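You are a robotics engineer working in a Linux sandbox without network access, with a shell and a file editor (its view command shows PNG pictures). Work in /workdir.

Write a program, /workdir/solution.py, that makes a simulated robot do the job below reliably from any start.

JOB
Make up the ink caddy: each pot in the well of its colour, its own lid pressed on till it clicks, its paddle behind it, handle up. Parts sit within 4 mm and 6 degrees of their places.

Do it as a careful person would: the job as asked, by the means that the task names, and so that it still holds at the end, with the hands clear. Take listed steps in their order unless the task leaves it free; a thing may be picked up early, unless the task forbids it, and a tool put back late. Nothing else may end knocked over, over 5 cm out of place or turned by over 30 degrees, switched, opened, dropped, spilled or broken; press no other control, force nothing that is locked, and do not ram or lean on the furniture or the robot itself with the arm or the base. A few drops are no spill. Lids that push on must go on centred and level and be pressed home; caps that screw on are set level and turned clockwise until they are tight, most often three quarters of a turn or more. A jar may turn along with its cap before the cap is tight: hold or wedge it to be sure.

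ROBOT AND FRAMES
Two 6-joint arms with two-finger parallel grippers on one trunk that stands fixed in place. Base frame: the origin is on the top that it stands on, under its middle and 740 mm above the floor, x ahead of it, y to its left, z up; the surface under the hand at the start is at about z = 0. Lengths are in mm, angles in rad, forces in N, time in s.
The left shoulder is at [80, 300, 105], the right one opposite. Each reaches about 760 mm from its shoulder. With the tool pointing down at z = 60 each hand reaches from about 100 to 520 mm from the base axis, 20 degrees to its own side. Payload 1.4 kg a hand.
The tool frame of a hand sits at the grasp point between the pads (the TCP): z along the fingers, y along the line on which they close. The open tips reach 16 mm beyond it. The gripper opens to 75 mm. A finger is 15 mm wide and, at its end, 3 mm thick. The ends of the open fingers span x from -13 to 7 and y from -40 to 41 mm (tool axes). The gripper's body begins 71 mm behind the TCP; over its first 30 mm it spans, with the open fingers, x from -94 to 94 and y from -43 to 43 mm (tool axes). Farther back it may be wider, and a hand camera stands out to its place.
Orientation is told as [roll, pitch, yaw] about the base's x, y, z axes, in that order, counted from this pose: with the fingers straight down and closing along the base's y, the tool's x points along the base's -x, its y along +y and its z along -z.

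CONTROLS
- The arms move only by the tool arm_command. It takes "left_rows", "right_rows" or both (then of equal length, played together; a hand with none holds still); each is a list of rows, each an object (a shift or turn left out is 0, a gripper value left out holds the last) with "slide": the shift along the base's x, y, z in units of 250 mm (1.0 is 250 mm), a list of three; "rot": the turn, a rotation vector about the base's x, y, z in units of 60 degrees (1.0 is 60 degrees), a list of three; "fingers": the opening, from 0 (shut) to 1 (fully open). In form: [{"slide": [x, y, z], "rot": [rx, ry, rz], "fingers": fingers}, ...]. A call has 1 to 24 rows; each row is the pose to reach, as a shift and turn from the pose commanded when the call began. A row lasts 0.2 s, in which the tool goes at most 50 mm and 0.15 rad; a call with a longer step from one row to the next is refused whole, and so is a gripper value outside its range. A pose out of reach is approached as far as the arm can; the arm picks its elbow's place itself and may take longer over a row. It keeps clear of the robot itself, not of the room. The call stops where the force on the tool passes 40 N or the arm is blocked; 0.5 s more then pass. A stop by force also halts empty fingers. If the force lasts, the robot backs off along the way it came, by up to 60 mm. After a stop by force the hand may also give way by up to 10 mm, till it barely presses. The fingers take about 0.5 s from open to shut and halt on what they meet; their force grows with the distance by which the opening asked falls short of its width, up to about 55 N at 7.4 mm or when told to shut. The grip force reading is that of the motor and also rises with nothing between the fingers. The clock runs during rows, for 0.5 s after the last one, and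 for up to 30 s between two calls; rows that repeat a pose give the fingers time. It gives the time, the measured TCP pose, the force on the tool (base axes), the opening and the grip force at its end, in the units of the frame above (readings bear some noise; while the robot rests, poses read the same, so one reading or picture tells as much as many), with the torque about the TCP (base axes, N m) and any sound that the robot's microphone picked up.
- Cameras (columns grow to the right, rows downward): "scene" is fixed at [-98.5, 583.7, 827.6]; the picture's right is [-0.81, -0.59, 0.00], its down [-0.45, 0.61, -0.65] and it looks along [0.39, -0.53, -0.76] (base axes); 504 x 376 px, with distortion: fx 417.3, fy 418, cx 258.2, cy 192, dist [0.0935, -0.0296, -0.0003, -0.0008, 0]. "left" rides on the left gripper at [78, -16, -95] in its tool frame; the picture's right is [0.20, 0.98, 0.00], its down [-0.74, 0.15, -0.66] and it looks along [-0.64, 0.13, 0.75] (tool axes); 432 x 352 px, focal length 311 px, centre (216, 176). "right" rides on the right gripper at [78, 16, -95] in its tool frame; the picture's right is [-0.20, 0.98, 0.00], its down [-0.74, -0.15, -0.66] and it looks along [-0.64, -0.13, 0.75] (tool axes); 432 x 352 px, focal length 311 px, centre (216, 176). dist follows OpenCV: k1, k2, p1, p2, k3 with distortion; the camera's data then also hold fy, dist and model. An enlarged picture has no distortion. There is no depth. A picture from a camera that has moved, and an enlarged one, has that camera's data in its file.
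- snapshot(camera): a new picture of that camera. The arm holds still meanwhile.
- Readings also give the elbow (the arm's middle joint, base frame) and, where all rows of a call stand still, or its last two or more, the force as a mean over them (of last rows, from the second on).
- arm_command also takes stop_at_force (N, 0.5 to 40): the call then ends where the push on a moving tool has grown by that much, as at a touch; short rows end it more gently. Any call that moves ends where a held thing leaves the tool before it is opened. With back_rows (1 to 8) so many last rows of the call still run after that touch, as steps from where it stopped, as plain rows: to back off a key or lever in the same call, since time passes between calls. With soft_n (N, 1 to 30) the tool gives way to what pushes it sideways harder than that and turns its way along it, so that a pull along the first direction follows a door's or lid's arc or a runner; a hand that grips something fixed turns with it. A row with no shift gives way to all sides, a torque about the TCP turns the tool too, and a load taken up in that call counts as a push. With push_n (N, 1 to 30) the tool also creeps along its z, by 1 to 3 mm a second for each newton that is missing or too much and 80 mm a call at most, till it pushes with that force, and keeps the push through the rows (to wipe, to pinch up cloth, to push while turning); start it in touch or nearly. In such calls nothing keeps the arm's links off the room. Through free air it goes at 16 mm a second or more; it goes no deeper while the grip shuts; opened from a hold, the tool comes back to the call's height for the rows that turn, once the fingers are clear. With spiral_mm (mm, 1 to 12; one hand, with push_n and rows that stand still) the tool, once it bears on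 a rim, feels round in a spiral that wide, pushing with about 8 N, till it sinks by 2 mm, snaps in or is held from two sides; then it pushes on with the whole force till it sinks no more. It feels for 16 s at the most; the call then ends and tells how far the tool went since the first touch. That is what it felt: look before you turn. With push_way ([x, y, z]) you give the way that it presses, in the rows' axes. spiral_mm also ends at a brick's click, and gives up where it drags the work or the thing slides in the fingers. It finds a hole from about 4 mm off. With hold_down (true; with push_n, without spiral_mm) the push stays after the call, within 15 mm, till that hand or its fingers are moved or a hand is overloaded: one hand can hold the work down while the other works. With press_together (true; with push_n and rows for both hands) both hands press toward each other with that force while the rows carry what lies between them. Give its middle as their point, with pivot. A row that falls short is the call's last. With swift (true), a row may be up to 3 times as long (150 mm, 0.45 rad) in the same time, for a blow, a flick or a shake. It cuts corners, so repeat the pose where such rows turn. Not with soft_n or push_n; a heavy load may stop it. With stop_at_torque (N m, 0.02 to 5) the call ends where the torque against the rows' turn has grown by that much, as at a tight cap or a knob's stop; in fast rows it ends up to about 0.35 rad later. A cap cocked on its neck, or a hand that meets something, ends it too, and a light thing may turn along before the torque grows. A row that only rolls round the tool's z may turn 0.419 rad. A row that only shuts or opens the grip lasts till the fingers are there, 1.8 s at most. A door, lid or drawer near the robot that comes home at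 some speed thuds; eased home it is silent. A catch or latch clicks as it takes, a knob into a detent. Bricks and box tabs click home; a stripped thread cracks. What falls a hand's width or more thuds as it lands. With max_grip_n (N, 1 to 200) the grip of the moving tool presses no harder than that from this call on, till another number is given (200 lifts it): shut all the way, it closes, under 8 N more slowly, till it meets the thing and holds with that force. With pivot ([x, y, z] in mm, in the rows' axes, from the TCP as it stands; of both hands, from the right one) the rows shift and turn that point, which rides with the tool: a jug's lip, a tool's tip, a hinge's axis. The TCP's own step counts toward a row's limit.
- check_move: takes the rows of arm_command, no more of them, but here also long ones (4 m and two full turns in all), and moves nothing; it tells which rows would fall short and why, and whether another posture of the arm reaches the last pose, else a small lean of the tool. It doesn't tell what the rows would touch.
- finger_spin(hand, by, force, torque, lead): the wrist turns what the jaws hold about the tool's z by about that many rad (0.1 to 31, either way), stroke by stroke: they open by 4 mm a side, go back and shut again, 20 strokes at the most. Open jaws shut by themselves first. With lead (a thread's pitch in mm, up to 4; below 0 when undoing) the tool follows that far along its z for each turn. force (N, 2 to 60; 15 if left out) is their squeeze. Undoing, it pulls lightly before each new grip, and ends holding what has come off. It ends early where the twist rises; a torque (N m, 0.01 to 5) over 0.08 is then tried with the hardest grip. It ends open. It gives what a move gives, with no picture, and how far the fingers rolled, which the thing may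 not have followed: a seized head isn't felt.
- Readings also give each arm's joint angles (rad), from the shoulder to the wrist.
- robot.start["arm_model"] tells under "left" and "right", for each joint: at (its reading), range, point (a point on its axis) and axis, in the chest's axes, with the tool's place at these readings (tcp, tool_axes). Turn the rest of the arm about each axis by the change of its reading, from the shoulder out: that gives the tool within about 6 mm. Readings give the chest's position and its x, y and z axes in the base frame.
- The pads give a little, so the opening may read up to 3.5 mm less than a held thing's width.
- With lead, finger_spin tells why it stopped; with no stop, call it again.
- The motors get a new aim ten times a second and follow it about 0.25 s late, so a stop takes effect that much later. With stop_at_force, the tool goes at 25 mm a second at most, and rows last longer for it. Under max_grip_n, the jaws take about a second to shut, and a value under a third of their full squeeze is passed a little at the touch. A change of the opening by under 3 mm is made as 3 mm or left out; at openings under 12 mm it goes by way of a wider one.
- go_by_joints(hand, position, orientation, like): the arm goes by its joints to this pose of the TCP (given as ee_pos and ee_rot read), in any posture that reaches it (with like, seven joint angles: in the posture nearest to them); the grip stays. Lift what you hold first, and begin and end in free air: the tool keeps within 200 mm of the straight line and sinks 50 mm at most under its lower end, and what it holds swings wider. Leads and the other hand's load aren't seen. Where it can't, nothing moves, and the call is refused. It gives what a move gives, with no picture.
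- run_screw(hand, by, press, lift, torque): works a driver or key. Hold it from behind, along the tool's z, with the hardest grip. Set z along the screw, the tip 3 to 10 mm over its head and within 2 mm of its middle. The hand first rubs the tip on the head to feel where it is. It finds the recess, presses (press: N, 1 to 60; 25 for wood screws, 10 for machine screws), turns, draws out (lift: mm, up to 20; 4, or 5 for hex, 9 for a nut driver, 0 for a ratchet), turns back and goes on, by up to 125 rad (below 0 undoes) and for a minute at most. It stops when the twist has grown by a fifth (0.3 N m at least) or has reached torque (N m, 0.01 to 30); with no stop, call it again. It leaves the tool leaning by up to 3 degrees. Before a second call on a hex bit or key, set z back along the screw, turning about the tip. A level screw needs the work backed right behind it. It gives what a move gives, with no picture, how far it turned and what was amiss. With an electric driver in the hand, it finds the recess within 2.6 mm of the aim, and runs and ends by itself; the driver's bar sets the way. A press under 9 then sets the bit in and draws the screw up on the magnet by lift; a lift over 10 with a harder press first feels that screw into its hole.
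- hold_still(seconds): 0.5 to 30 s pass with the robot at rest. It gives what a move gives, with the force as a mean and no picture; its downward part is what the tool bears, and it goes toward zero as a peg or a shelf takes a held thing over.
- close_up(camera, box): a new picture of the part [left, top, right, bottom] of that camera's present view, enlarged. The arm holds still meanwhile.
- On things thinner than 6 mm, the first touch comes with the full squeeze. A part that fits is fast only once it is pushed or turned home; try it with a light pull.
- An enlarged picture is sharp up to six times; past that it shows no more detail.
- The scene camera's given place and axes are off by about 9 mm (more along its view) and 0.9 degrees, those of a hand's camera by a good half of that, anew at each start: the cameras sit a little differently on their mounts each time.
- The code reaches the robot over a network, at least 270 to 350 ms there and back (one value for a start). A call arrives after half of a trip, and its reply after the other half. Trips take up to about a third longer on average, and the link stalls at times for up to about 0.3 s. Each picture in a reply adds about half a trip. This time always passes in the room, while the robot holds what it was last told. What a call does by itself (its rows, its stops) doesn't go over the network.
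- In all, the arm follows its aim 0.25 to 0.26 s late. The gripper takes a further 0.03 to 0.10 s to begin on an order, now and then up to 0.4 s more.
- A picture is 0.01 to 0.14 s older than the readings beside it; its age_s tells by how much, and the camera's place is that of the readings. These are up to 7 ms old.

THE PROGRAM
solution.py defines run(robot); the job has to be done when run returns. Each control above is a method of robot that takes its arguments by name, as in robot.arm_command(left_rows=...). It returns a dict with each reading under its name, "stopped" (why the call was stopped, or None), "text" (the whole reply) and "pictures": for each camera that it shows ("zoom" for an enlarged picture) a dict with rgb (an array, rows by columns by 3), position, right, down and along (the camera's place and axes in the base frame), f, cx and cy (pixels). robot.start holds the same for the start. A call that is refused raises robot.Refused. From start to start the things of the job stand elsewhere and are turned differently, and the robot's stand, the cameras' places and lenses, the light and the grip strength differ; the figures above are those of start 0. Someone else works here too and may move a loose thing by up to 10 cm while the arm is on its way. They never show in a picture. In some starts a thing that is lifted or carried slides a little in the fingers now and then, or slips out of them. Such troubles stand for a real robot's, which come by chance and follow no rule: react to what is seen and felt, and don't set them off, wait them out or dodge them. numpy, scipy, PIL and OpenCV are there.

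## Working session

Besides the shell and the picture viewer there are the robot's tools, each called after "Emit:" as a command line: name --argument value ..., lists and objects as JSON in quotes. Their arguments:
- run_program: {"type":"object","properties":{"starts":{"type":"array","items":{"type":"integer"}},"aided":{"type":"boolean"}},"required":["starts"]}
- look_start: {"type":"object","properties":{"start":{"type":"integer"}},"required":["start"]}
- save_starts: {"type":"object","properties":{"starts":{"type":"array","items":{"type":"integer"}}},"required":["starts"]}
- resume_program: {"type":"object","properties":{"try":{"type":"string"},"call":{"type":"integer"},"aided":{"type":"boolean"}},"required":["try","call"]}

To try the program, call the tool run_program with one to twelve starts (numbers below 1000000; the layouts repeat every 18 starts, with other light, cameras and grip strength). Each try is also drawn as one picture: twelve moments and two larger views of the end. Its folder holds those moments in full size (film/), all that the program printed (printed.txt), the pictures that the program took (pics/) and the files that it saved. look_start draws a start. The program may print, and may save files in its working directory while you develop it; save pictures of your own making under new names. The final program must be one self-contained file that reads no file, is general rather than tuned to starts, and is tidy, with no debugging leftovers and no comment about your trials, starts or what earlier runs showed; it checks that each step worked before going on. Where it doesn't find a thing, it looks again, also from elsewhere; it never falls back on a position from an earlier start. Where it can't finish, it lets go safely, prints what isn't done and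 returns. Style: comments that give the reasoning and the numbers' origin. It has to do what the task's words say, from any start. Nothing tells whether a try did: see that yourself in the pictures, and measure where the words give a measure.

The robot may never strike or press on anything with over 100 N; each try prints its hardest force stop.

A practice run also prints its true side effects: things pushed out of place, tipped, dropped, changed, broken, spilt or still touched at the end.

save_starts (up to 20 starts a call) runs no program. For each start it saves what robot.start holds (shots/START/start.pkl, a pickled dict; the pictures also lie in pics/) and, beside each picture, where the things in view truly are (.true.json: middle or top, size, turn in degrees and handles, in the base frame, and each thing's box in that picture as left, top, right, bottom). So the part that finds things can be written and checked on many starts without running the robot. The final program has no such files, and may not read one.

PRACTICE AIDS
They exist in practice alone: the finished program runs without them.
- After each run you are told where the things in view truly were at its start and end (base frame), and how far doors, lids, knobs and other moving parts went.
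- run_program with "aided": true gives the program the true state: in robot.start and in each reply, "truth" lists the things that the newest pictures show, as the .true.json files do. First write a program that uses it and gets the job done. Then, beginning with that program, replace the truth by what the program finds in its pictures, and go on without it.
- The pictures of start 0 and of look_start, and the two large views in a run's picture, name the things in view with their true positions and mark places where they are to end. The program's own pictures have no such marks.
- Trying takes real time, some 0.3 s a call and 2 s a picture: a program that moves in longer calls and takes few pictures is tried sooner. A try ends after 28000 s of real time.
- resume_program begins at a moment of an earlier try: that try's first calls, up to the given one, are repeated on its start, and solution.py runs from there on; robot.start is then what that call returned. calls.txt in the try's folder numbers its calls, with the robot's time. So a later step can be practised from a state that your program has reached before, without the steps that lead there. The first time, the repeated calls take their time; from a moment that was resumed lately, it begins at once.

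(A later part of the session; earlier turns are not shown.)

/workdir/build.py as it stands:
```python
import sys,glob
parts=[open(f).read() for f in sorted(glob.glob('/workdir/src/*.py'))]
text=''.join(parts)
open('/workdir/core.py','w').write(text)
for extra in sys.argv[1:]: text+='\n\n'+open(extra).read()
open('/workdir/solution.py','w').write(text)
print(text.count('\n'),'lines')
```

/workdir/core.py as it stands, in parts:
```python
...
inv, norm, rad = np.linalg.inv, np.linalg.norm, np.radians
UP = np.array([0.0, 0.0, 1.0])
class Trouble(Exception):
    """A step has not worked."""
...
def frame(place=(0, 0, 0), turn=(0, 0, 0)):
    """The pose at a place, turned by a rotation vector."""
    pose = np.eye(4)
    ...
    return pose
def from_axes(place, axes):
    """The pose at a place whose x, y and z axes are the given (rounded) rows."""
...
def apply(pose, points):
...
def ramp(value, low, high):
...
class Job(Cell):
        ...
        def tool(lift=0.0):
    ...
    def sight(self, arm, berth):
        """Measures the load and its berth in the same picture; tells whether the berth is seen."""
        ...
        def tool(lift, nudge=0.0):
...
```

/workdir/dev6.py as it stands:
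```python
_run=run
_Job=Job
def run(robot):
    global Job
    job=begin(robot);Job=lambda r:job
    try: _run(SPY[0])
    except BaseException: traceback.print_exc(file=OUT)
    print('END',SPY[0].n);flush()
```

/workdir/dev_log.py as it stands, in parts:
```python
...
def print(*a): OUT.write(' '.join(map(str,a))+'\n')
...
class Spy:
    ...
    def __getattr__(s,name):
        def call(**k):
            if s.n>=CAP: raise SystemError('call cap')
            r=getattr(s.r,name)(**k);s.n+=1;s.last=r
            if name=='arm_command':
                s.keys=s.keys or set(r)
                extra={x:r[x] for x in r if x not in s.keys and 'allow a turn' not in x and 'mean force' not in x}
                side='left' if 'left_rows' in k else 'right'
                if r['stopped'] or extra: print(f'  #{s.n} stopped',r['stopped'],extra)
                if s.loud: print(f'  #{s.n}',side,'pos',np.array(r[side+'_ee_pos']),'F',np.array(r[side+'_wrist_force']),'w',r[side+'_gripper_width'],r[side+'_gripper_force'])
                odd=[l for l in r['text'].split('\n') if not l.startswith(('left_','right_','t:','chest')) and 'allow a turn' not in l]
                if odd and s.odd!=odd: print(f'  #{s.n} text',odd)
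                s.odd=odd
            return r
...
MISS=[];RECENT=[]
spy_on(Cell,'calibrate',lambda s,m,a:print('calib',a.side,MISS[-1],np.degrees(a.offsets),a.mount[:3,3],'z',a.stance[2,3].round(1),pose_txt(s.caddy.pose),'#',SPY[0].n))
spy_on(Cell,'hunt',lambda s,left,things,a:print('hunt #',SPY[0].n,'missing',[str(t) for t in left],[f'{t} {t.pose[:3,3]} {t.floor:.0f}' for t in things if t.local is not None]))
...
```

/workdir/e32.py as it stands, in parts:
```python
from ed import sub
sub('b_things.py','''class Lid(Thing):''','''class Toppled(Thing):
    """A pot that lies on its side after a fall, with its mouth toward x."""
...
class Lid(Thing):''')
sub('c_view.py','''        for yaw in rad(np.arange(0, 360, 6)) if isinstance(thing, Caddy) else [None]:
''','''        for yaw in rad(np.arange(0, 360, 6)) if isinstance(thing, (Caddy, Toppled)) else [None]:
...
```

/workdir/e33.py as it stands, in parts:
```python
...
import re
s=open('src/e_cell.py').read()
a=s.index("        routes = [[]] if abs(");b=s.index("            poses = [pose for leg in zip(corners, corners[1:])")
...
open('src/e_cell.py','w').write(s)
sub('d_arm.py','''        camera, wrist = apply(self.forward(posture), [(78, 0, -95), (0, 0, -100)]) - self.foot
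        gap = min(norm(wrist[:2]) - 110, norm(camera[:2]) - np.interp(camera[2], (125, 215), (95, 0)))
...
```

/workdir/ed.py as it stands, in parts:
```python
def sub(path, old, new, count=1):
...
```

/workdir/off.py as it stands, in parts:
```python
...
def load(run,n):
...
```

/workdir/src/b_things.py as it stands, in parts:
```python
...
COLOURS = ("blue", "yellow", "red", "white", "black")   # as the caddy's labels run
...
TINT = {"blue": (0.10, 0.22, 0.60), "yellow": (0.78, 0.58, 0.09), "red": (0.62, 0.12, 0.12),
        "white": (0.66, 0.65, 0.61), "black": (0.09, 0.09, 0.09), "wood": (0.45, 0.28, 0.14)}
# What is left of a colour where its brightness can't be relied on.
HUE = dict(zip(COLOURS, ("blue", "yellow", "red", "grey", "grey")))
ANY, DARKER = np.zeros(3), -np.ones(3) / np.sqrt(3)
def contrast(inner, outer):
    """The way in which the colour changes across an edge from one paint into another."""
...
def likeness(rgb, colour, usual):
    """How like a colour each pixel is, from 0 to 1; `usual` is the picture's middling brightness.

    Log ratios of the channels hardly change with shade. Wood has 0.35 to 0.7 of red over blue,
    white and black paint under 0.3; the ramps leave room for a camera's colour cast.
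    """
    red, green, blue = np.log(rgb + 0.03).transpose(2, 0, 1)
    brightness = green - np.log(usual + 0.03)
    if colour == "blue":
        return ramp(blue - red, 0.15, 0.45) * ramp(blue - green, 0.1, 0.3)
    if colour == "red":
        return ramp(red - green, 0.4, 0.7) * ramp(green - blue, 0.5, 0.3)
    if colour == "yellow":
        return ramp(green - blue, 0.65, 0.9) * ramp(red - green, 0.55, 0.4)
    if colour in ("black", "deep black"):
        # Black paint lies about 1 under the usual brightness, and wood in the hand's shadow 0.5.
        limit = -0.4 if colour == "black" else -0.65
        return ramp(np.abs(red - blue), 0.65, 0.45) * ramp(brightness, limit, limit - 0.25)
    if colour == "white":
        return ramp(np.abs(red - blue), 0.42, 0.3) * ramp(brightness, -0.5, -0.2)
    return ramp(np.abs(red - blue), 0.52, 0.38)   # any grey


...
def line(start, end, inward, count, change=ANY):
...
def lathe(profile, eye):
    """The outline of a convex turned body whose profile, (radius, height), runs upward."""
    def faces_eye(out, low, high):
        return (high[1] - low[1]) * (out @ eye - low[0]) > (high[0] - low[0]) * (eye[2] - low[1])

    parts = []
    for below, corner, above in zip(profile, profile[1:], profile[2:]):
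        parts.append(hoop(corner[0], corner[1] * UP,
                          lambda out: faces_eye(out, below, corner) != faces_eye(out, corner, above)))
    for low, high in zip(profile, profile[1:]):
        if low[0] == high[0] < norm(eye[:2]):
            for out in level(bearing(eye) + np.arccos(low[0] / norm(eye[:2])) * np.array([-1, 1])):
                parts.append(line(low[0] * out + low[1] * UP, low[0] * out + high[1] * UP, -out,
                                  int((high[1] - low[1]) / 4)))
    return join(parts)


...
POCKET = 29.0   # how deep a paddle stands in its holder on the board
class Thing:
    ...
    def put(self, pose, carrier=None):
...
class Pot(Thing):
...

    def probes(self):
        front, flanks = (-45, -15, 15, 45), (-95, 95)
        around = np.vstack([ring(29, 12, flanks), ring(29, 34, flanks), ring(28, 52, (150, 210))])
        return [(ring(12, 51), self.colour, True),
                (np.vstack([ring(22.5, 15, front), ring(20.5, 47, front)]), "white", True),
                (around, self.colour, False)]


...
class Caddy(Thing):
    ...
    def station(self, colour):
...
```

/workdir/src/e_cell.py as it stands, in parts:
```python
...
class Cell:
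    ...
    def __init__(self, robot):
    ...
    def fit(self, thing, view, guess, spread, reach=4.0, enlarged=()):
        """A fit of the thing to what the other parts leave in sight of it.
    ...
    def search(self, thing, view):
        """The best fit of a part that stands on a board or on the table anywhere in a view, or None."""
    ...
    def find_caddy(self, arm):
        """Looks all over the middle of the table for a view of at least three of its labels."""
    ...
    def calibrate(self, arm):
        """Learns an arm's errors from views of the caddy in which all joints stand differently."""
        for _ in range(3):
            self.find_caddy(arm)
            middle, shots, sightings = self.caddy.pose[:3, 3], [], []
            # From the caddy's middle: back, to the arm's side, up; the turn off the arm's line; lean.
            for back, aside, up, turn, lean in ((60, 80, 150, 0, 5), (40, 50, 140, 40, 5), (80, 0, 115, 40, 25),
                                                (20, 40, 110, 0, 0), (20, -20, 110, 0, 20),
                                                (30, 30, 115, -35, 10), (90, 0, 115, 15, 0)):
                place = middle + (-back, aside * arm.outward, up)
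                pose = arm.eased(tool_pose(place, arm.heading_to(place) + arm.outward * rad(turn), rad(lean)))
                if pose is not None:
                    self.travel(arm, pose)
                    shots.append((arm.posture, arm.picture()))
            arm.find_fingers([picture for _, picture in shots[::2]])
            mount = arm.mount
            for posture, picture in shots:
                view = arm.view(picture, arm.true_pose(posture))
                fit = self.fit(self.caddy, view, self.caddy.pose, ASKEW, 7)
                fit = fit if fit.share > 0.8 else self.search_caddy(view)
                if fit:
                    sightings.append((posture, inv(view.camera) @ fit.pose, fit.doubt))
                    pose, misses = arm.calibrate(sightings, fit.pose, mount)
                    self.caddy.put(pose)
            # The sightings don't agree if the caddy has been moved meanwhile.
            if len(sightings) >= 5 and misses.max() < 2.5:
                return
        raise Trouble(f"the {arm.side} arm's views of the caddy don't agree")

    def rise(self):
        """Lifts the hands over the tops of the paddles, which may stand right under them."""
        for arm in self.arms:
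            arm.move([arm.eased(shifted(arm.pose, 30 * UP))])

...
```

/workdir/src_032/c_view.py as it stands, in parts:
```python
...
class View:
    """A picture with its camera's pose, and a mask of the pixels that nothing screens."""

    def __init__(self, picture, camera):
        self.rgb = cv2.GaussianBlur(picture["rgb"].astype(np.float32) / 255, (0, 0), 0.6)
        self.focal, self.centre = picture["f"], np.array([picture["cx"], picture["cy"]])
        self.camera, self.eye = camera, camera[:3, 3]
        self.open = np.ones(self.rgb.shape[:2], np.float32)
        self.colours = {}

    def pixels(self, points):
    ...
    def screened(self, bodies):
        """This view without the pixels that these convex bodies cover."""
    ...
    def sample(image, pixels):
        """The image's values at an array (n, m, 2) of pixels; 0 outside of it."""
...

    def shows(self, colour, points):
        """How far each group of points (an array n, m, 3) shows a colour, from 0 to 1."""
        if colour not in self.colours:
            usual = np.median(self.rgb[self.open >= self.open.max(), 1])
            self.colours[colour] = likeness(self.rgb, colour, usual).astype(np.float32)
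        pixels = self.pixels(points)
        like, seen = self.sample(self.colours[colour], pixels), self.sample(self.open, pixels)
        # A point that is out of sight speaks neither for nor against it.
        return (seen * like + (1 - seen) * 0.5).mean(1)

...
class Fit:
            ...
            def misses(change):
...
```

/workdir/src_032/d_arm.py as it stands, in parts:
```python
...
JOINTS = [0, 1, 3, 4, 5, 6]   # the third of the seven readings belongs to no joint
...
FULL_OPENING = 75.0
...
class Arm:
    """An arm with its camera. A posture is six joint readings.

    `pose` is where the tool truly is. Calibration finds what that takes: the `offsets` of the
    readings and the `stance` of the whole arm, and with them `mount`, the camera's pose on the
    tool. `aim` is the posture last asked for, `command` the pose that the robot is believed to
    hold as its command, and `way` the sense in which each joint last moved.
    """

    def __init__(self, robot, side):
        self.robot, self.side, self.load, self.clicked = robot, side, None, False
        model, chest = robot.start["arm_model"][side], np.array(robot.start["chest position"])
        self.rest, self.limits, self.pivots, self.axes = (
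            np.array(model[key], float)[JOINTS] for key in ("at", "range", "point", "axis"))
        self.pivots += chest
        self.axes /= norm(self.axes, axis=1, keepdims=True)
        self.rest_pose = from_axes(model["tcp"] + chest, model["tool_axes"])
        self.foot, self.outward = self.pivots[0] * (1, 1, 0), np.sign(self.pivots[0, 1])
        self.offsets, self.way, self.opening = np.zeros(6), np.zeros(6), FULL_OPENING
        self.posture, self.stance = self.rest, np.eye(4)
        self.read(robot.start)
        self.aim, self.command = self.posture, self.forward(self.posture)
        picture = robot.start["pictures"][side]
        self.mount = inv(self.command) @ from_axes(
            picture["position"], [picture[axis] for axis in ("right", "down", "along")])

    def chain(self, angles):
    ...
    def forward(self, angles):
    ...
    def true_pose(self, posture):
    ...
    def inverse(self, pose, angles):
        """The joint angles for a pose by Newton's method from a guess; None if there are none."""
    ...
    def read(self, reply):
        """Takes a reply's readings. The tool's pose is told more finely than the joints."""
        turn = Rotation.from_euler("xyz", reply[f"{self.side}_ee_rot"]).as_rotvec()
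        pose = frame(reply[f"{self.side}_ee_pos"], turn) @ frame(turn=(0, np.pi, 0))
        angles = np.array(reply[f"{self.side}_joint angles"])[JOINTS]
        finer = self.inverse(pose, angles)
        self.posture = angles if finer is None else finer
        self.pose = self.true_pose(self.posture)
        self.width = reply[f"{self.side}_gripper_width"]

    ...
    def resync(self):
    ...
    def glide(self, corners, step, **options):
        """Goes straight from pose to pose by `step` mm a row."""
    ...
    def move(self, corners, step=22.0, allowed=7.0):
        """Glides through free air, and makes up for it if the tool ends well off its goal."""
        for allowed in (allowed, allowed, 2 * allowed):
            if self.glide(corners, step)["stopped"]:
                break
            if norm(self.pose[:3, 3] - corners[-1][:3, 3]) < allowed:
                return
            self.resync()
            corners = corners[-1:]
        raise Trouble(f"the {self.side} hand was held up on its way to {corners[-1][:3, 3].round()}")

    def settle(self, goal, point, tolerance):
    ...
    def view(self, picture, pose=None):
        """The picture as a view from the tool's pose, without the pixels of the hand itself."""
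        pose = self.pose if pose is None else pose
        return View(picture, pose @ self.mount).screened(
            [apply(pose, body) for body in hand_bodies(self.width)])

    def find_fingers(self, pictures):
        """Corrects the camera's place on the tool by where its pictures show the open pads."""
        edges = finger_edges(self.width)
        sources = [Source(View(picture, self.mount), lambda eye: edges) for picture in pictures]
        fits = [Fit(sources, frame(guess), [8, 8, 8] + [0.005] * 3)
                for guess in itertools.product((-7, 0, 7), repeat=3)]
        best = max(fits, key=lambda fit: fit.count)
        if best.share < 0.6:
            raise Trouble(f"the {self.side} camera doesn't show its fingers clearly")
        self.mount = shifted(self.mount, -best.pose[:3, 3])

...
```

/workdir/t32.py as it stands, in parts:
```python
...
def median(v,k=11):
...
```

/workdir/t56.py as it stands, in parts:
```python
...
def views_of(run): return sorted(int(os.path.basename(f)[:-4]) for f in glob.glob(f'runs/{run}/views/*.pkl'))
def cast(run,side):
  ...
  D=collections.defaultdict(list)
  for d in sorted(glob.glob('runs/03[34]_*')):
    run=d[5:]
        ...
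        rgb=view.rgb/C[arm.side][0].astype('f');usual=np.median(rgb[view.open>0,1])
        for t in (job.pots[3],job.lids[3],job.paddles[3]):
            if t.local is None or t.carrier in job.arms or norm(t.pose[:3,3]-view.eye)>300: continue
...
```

```bash
cd /workdir; sed -e 's/job.pots\[3\],job.lids\[3\],job.paddles\[3\]/job.pots[4],job.lids[4],job.paddles[4]/' -e 's/;print(run\[9:\].*//' -e "s/runs\/03\[34\]_\*/runs\/034_*/" t56.py > t57.py; OMP_NUM_THREADS=1 python3 t57.py; grep -h "  held" runs/03[1-4]*/log.txt | cut -c1-120 | head -20; grep -v "stopped None" runs/034_start82/log.txt | grep -A22 "== blue lid" | cut -c1-170 | head -40
```

```text
('Lid', False, False) 645 [0.31 0.35 0.38 0.41 0.45 0.46 0.49] [0.29 0.34 0.39 0.46 0.53 0.57 0.61] [-0.85 -0.65 -0.38 -0.16  0.12  0.27  0.37]
('Lid', False, True) 804 [-0.19 -0.16 -0.14 -0.13 -0.11 -0.09 -0.05] [-0.23 -0.2  -0.15 -0.08 -0.02  0.02  0.05] [-1.33 -1.25 -1.2  -1.04 -0.81 -0.76 -0.62]
('Lid', True, False) 571 [0.02 0.21 0.5  0.59 0.65 0.71 0.8 ] [0.01 0.24 0.51 0.61 0.7  0.77 0.86] [-1.53 -1.24 -0.88 -0.49 -0.22 -0.01  0.06]
('Lid', True, True) 775 [-0.12 -0.1  -0.09 -0.07 -0.06 -0.04 -0.02] [-0.17 -0.16 -0.1  -0.02  0.02  0.07  0.09] [-1.18 -1.08 -1.02 -0.88 -0.74 -0.7  -0.65]
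('Paddle', False, False) 949 [-0.1   0.04  0.4   0.43  0.45  0.46  0.53] [-0.1   0.11  0.39  0.48  0.53  0.57  0.62] [-0.88 -0.6  -0.42 -0.09  0.04  0.14  0.69]
('Paddle', False, True) 1476 [-0.08 -0.02  0.16  0.22  0.31  0.37  0.45] [-0.07  0.03  0.17  0.25  0.36  0.48  0.55] [-1.33 -1.15 -1.06 -0.95 -0.85 -0.77 -0.45]
('Paddle', True, False) 258 [-0.11  0.04  0.07  0.44  0.5   0.57  0.63] [-0.08 -0.02  0.12  0.4   0.54  0.61  0.75] [-0.86 -0.65 -0.48 -0.3   0.21  0.65  0.76]
('Paddle', True, True) 410 [-0.07 -0.03  0.02  0.08  0.15  0.22  0.3 ] [-0.13 -0.07 -0.02  0.11  0.2   0.26  0.38] [-1.57 -1.33 -1.11 -1.03 -0.94 -0.83 -0.39]
('Pot', False, False) 282 [0.29 0.36 0.39 0.43 0.45 0.48 0.52] [0.29 0.33 0.4  0.46 0.51 0.56 0.59] [-0.75 -0.65 -0.44 -0.07  0.13  0.26  0.34]
('Pot', False, True) 761 [-0.15 -0.13 -0.1   0.03  0.1   0.18  0.27] [-0.19 -0.16 -0.07  0.03  0.15  0.22  0.33] [-1.45 -1.26 -1.09 -0.37  0.24  0.45  0.59]
('Pot', True, False) 174 [-0.01  0.07  0.56  0.62  0.69  0.73  0.79] [0.01 0.19 0.57 0.67 0.73 0.8  0.87] [-1.83 -1.46 -0.94 -0.66 -0.31  0.23  0.46]
('Pot', True, True) 561 [-0.13 -0.11 -0.08 -0.05  0.04  0.07  0.12] [-0.18 -0.11 -0.05  0.03  0.09  0.16  0.22] [-1.51 -1.33 -1.24 -1.05  0.19  0.35  0.48]
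  held #110 [-0.3 -0.3 46.4] F [-0.6  1.9  0. ] lean -20.0 yaw -148.0
  held #122 [-0.6  0.2 48.5] F [-0.5 -0.1  1.6] lean -20.0 yaw -147.0
  held #134 [-0.3  0.8 42.9] F [-1.   2.1  1.1] lean -20.0 yaw -147.0
  held #145 [-1.7  1.2 47.6] F [0.4 0.9 1.6] lean -20.0 yaw -147.0
  held #155 [-1.1  0.7 43.8] F [ 0.  -0.6  0.5] lean -20.0 yaw -148.0
  held #166 [-0.8  1.3 47.5] F [-0.3  0.4  1.9] lean -20.0 yaw -147.0
  held #178 [ 1.1  1.2 34.6] F [-1.7  0.3  1.1] lean -20.0 yaw -147.0
  held #152 [3.5 1.4 1.8] F [-0.9  0.2  0.4] lean 1.0 yaw 30.0
  held #192 [  3.   -1.2 -13.6] F [ 0.8 -0.3  0.5] lean 0.0 yaw -12.0
  held #182 [0.5 0.2 8. ] F [-0.5  1.5  1. ] lean 47.0 yaw -55.0
  held #310 [ 0.5 -2.9 -2.5] F [0.4 0.6 1.1] lean 50.0 yaw -35.0
  held #362 [ 1.3  0.3 -5.5] F [-1.1 -0.4  0.9] lean 11.0 yaw 77.0
    print(f'  held #{SPY[0].n}',(s.pose-corners[-1])[:3,3],'F',np.array(SPY[0].last[s.side+'_wrist_force']),'lean',np.de
  held #330 [ 6.3 -0.8  5.2] F [-7.5  1.5 13. ] lean 16.0 yaw 13.0
  held #143 [ 1.2  0.6 -8.4] F [-0.7 -0.5 -2.6] lean 10.0 yaw 70.0
  held #178 [ 3.6 -0.1  3.4] F [ 0.6  1.8 -0.3] lean 11.0 yaw 14.0
  held #89 [0.6 0.1 2.2] F [ 1.7 -1.3 -0.2] lean 22.0 yaw -24.0
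  held #535 [ -2.8  -2.3 -33.5] F [2.9 3.4 9.5] lean 8.0 yaw -0.0
  held #421 [20.3 -2.4 11.5] F [-9.5  4.4 27.6] lean 15.0 yaw -32.0
  held #431 [ 8.1 -1.7  9. ] F [-10.8   1.6  20.4] lean 16.0 yaw -32.0
== blue lid #410 right 10 RELAY [190.   0.   0.]
  settle #418 [-0.4  0.3  2.8]
  held #421 [20.3 -2.4 11.5] F [-9.5  4.4 27.6] lean 15.0 yaw -32.0
the right hand was held up on its way to [ 342. -467.   28.]
hunt # 424 missing [] ['blue lid [ 344.7 -468.4    8.7] 9']
== blue lid #424 right 14 RELAY [190.   0.   0.]
  held #431 [ 8.1 -1.7  9. ] F [-10.8   1.6  20.4] lean 16.0 yaw -32.0
the right hand was held up on its way to [ 344. -465.   28.]
hunt # 434 missing [] ['blue lid [ 345.8 -468.8    8.7] 9']
== blue lid #434 right 5 RELAY [190.   0.   0.]
  settle #445 [3.1 0.5 3.4]
  #446 stopped stopped in row 3 (right hand): the force on the tool passed its limit at 45 N (the readings are from after the stop); the commanded pose is now the measure
  #446 text ['stops so far: 1, the hardest at 45 N', 'stopped in row 3 (right hand): the force on the tool passed its limit at 45 N (the readings are from after the stop)
  held #446 [ 1.2  4.7 30. ] F [-2.5 -0.6  3.7] lean 6.0 yaw -31.0
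the right hand was held up on its way to [ 347. -468.   26.]
  #447 text ['stops so far: 1, the hardest at 45 N']
hunt # 449 missing [] ['blue lid [ 348.4 -470.     8.9] 9']
== blue lid #449 right 18 RELAY [190.   0.   0.]
  held #456 [ 6.  -2.3  6.3] F [-4.7 -0.6 13. ] lean 20.0 yaw -32.0
the right hand was held up on its way to [ 347. -466.   28.]
hunt # 459 missing [] ['blue lid [ 351.3 -470.5    8.6] 9']
== blue lid #459 right 0 RELAY [190.   0.   0.]
  held #464 [ 5.4 -0.5 13.5] F [-8.5  1.3 25.8] lean 2.0 yaw -31.0
the right hand was held up on its way to [ 354. -471.   49.]
hunt # 467 missing [] ['blue lid [ 351.6 -470.3    8.5] 9']
== blue lid #467 right 10 RELAY [190.   0.   0.]
  settle #476 [-0.5  0.7  1. ]
  held #479 [23.6 -2.1  8.9] F [-5.5  4.9 29.7] lean 15.0 yaw -31.0
the right hand was held up on its way to [ 353. -468.   28.]
hunt # 482 missing [] ['blue lid [ 356.1 -470.6    8.7] 9']
== blue lid #482 right 22 RELAY [190.   0.   0.]
  grip #490 0.0 -> 48.7 50.9 at [ 354.6 -463.9   27.4]
  load #496 [36 0.92 r0.76 v0.72] in hand [ 3.5 -0.2 21. ] [173.1 -42.6  81.1] tilt [-1.  -0.4] yaw 67.7
  miss [-16.9 -42.6  81.1] 
  settle #502 [-0.7  0.2  0.5]
  load #503 [36 0.92 r0.73 v0.72] in hand [ 3.9 -0.2 20.4] [189.1  -0.4  10.9] tilt [-0.5  0.5] yaw 68.0
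  miss [-0.9 -0.4 10.9] 
  settle #504 [-0.   0.5  0.2]
  load #505 [38 0.97 r0.72 v0.72] in hand [ 4.  -0.3 20.3] [190.    0.4  10.2] tilt [-0.5  0.4] yaw 67.9
  miss [-0.   0.4 10.2] 
```

```bash
cd /workdir; cat > e1.py <<'E'
from ed import sub
sub('b_things.py','''"white": (0.66, 0.65, 0.61), "black": (0.09, 0.09, 0.09), "wood": (0.45, 0.28, 0.14)}''',
'''"white": (0.65, 0.65, 0.63), "black": (0.09, 0.09, 0.09), "wood": (0.45, 0.28, 0.14),
        "finger": (0.2, 0.2, 0.2)}''')
sub('b_things.py','''    Log ratios of the channels hardly change with shade. Wood has 0.35 to 0.7 of red over blue,
    white and black paint under 0.3; the ramps leave room for a camera's colour cast.
''','''    Log ratios of the channels hardly change with shade. In red over blue the boards and the table
    have 0.33 to 0.5, the caddy 0.6 or more, white paint under 0.2, and black paint, which mirrors
    the wood, up to 0.45.
''')
sub('b_things.py','ramp(blue - red, 0.15, 0.45)','ramp(blue - red, 0.2, 0.5)')
sub('b_things.py','ramp(np.abs(red - blue), 0.65, 0.45)','ramp(np.abs(red - blue), 0.6, 0.42)')
sub('b_things.py','ramp(np.abs(red - blue), 0.42, 0.3)','ramp(np.abs(red - blue), 0.3, 0.2)')
sub('b_things.py','''    def probes(self):
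        """Each well's colour shows on its label, or on the pot or lid, which may hide the label."""
        spots = np.array([(x, self.LABEL_Y + y, self.DECK) for x in (-13, 0, 13) for y in (-2, 2)])
        probes = {colour: (spots + (self.station(colour), 0, 0), HUE[colour], True) for colour in COLOURS}
''','''    def label(self, colour):
        return np.array([(self.station(colour) + x, self.LABEL_Y + y, self.DECK)
                         for x in (-13, 0, 13) for y in (-2, 2)])

    def probes(self):
        """Each well's colour shows on its label, or on the pot or lid, which may hide the label."""
        probes = {colour: (self.label(colour), HUE[colour], True) for colour in COLOURS}
''')
sub('c_view.py','''    def __init__(self, picture, camera):
        self.rgb = cv2.GaussianBlur(picture["rgb"].astype(np.float32) / 255, (0, 0), 0.6)
''','''    def __init__(self, picture, camera, cast=1.0):
        self.rgb = cv2.GaussianBlur((picture["rgb"] / 255 / cast).astype(np.float32), (0, 0), 0.6)
''')
sub('c_view.py','''    def shows(self, colour, points):''','''    def colours_at(self, points):
        """The colours of those points that are in sight."""
        pixels = self.pixels(points)[None]
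        return self.sample(self.rgb, pixels)[self.sample(self.open, pixels) > 0.99]

    def shows(self, colour, points):''')
sub('c_view.py','''        self.colours = {}
''','''        self.likeness = {}
''')
sub('c_view.py','''        if colour not in self.colours:''','''        if colour not in self.likeness:''')
sub('c_view.py','''            self.colours[colour] = likeness''','''            self.likeness[colour] = likeness''')
sub('c_view.py','''self.sample(self.colours[colour], pixels)''','''self.sample(self.likeness[colour], pixels)''')
sub('d_arm.py','''    parts = []
    for side in (-1, 1):
        y, inward = side * opening / 2, (0, side, 0)
        parts += [line((7, y + 0.8 * side, 16), (7, y + 2.2 * side, 16), -UP, 3, DARKER),
                  line((4, y, 16), (-4, y, 16), inward, 6, DARKER),
                  line((-7.1, y, 14), (-31.8, y, -20), inward, 12, DARKER)]''','''    parts, grey = [], contrast("finger", "wood")
    for side in (-1, 1):
        y, inward = side * opening / 2, (0, side, 0)
        parts += [line((7, y + 0.8 * side, 16), (7, y + 2.2 * side, 16), -UP, 3, grey),
                  line((4, y, 16), (-4, y, 16), inward, 6, grey),
                  line((-7.1, y, 14), (-31.8, y, -20), inward, 12, grey)]''')
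sub('d_arm.py','''    readings and the `stance` of the whole arm, and with them `mount`, the camera's pose on the
    tool. `aim` is the posture last asked for, `command` the pose that the robot is believed to
    hold as its command, and `way` the sense in which each joint last moved.
''','''    readings and the `stance` of the whole arm, and with them `mount`, the camera's pose on the
    tool, and its colour `cast`. `aim` is the posture last asked for, `command` the pose that the
    robot is believed to hold as its command, and `way` the sense in which each joint last moved.
''')
sub('d_arm.py','''        self.offsets, self.way, self.opening = np.zeros(6), np.zeros(6), FULL_OPENING
        self.posture, self.stance = self.rest, np.eye(4)
        self.read(robot.start)
        self.aim, self.command = self.posture, self.forward(self.posture)
        picture = robot.start["pictures"][side]
        self.mount = inv(self.command) @ from_axes(
            picture["position"], [picture[axis] for axis in ("right", "down", "along")])
''','''        self.posture, self.way, self.opening = self.rest, np.zeros(6), FULL_OPENING
        self.forget()
        self.read(robot.start)
        self.resync()

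    def told_pose(self, reply):
        turn = Rotation.from_euler("xyz", reply[f"{self.side}_ee_rot"]).as_rotvec()
        return frame(reply[f"{self.side}_ee_pos"], turn) @ frame(turn=(0, np.pi, 0))

    def forget(self):
        """Drops all calibration: the readings and the camera count as they are given."""
        picture = self.robot.start["pictures"][self.side]
        camera = from_axes(picture["position"], [picture[axis] for axis in ("right", "down", "along")])
        self.mount, self.cast = inv(self.told_pose(self.robot.start)) @ camera, 1.0
        self.offsets, self.stance = np.zeros(6), np.eye(4)
        self.pose = self.true_pose(self.posture)
''')
sub('d_arm.py','''        turn = Rotation.from_euler("xyz", reply[f"{self.side}_ee_rot"]).as_rotvec()
        pose = frame(reply[f"{self.side}_ee_pos"], turn) @ frame(turn=(0, np.pi, 0))
        angles = np.array(reply[f"{self.side}_joint angles"])[JOINTS]
        finer = self.inverse(pose, angles)
''','''        angles = np.array(reply[f"{self.side}_joint angles"])[JOINTS]
        finer = self.inverse(self.told_pose(reply), angles)
''')
sub('d_arm.py','''        for allowed in (allowed, allowed, 2 * allowed):
            if self.glide(corners, step)["stopped"]:
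                break
            if norm(self.pose[:3, 3] - corners[-1][:3, 3]) < allowed:
                return
            self.resync()
            corners = corners[-1:]
        raise Trouble(f"the {self.side} hand was held up on its way to {corners[-1][:3, 3].round()}")
''','''        *_, last, goal = self.aimed_pose, *corners
        for allowed in (allowed, allowed, 2 * allowed):
            reply = self.glide(corners, step)
            if reply["stopped"]:
                break
            if norm(self.pose[:3, 3] - goal[:3, 3]) < allowed:
                return
            # In free air the force reads up to about 4 N; with 10 the hand has met something.
            if norm(reply[f"{self.side}_wrist_force"]) > 10:
                self.glide([last], step)
                break
            self.resync()
            corners = [goal]
        raise Trouble(f"the {self.side} hand was held up on its way to {goal[:3, 3].round()}")
''')
sub('d_arm.py','''        return View(picture, pose @ self.mount).screened(''','''        return View(picture, pose @ self.mount, self.cast).screened(''')
sub('d_arm.py','''[8, 8, 8] + [0.005] * 3)''','''[8, 8, 8] + [0.005] * 3, 14)''')
sub('e_cell.py','''        for _ in range(3):
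            self.find_caddy(arm)
            middle, shots, sightings = self.caddy.pose[:3, 3], [], []
''','''        for _ in range(3):
            arm.forget()
            self.find_caddy(arm)
            middle, shots, sightings, whites = self.caddy.pose[:3, 3], [], [], []
''')
sub('e_cell.py','''                    self.caddy.put(pose)
            # The sightings don't agree if the caddy has been moved meanwhile.
            if len(sightings) >= 5 and misses.max() < 2.5:
                return
        raise''','''                    self.caddy.put(pose)
                    whites += list(view.colours_at(apply(fit.pose, self.caddy.label("white"))))
            # The sightings don't agree if the caddy has been moved meanwhile.
            if len(sightings) >= 5 and misses.max() < 2.5:
                # The white label tells the colour cast, where it isn't overexposed.
                casts = [white / white[1] for white in whites if white.max() < 0.96]
                arm.cast = np.median(casts, axis=0) if casts else 1.0
                return
        arm.forget()
        raise''')
sub('../dev_log.py',"""and 'mean force' not in x}""","""and 'mean force' not in x and 'stops so far' not in x}""")
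sub('../dev_log.py',"""and 'allow a turn' not in l]""","""and 'allow a turn' not in l and 'stops so far' not in l]""")
sub('../dev_log.py',"""'z',a.stance[2,3].round(1),""","""'z',a.stance[2,3].round(1),'cast',a.cast*100,""")
E
cat ed.py; python3 e1.py; python3 build.py; cat > t58.py <<'E'
from off import *
import glob,re
from t56 import cast,views_of
# white search in all survey views with balance: hits and false hits
for run in sys.argv[1:]:
    L=open(f'runs/{run}/log.txt').read();C={s:cast(run,s)[0] for s in('left','right')}
    ends=[int(x) for x in re.findall(r'calib \w+.*# (\d+)',L)];hs=[int(x) for x in re.findall(r'hunt # (\d+)',L)][:2]
    for k,(a,b) in enumerate(zip(ends,hs)):
        res=collections.defaultdict(list)
        for n in [n for n in views_of(run) if a<n<=min(b,a+40)]:
            job,arm,view=load(run,n);S=pickle.load(open(f'runs/{run}/views/{n:03d}.pkl','rb'))
            for c in (1.0,C[arm.side]):
              arm.cast=c;view=arm.view(S['pic'])
              for t in ([job.pots[3],job.pots[4]] if k==0 else [job.lids[3],job.paddles[3],job.lids[4],job.paddles[4]]):
                t.sunk=POCKET if isinstance(t,Paddle) else -1.;f=job.search(t,view)
                res[str(t),np.isscalar(c)].append(f and f.pose[:2,3])
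        for key,v in sorted(res.items()):
            hit=np.array([x for x in v if x is not None and x is not False]);print(run[9:],key,len(v),len(hit),len(hit) and np.ptp(hit,axis=0).max().round(),end=' ;' if not key[1] else '\n')
E
time OMP_NUM_THREADS=1 python3 t58.py 034_start82 034_start78
```

```text
def sub(path, old, new, count=1):
    s=open('src/'+path).read()
    assert s.count(old)==count,(path,old,s.count(old))
    open('src/'+path,'w').write(s.replace(old,new))
1686 lines
82 ('black pot', False) 4 3 1.0 ;82 ('black pot', True) 4 3 1.0
82 ('white pot', False) 4 1 0.0 ;82 ('white pot', True) 4 1 0.0
82 ('black lid', False) 20 6 3.0 ;82 ('black lid', True) 20 6 3.0
82 ('black paddle', False) 20 6 3.0 ;82 ('black paddle', True) 20 6 3.0
82 ('white lid', False) 20 5 3.0 ;82 ('white lid', True) 20 5 3.0
82 ('white paddle', False) 20 4 3.0 ;82 ('white paddle', True) 20 5 3.0
78 ('black pot', False) 4 2 1.0 ;78 ('black pot', True) 4 2 1.0
78 ('white pot', False) 4 1 0.0 ;78 ('white pot', True) 4 1 0.0
78 ('black lid', False) 8 2 1.0 ;78 ('black lid', True) 8 2 1.0
78 ('black paddle', False) 8 4 7.0 ;78 ('black paddle', True) 8 3 7.0
78 ('white lid', False) 8 4 1.0 ;78 ('white lid', True) 8 4 1.0
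78 ('white paddle', False) 8 1 0.0 ;78 ('white paddle', True) 8 1 0.0
real	0m31.208s
user	0m29.971s
sys	0m0.437s
```

```bash
cd /workdir; python3 build.py dev_log.py dev6.py; rm -rf src_035; cp -r src src_035
```

```text
1794 lines
```

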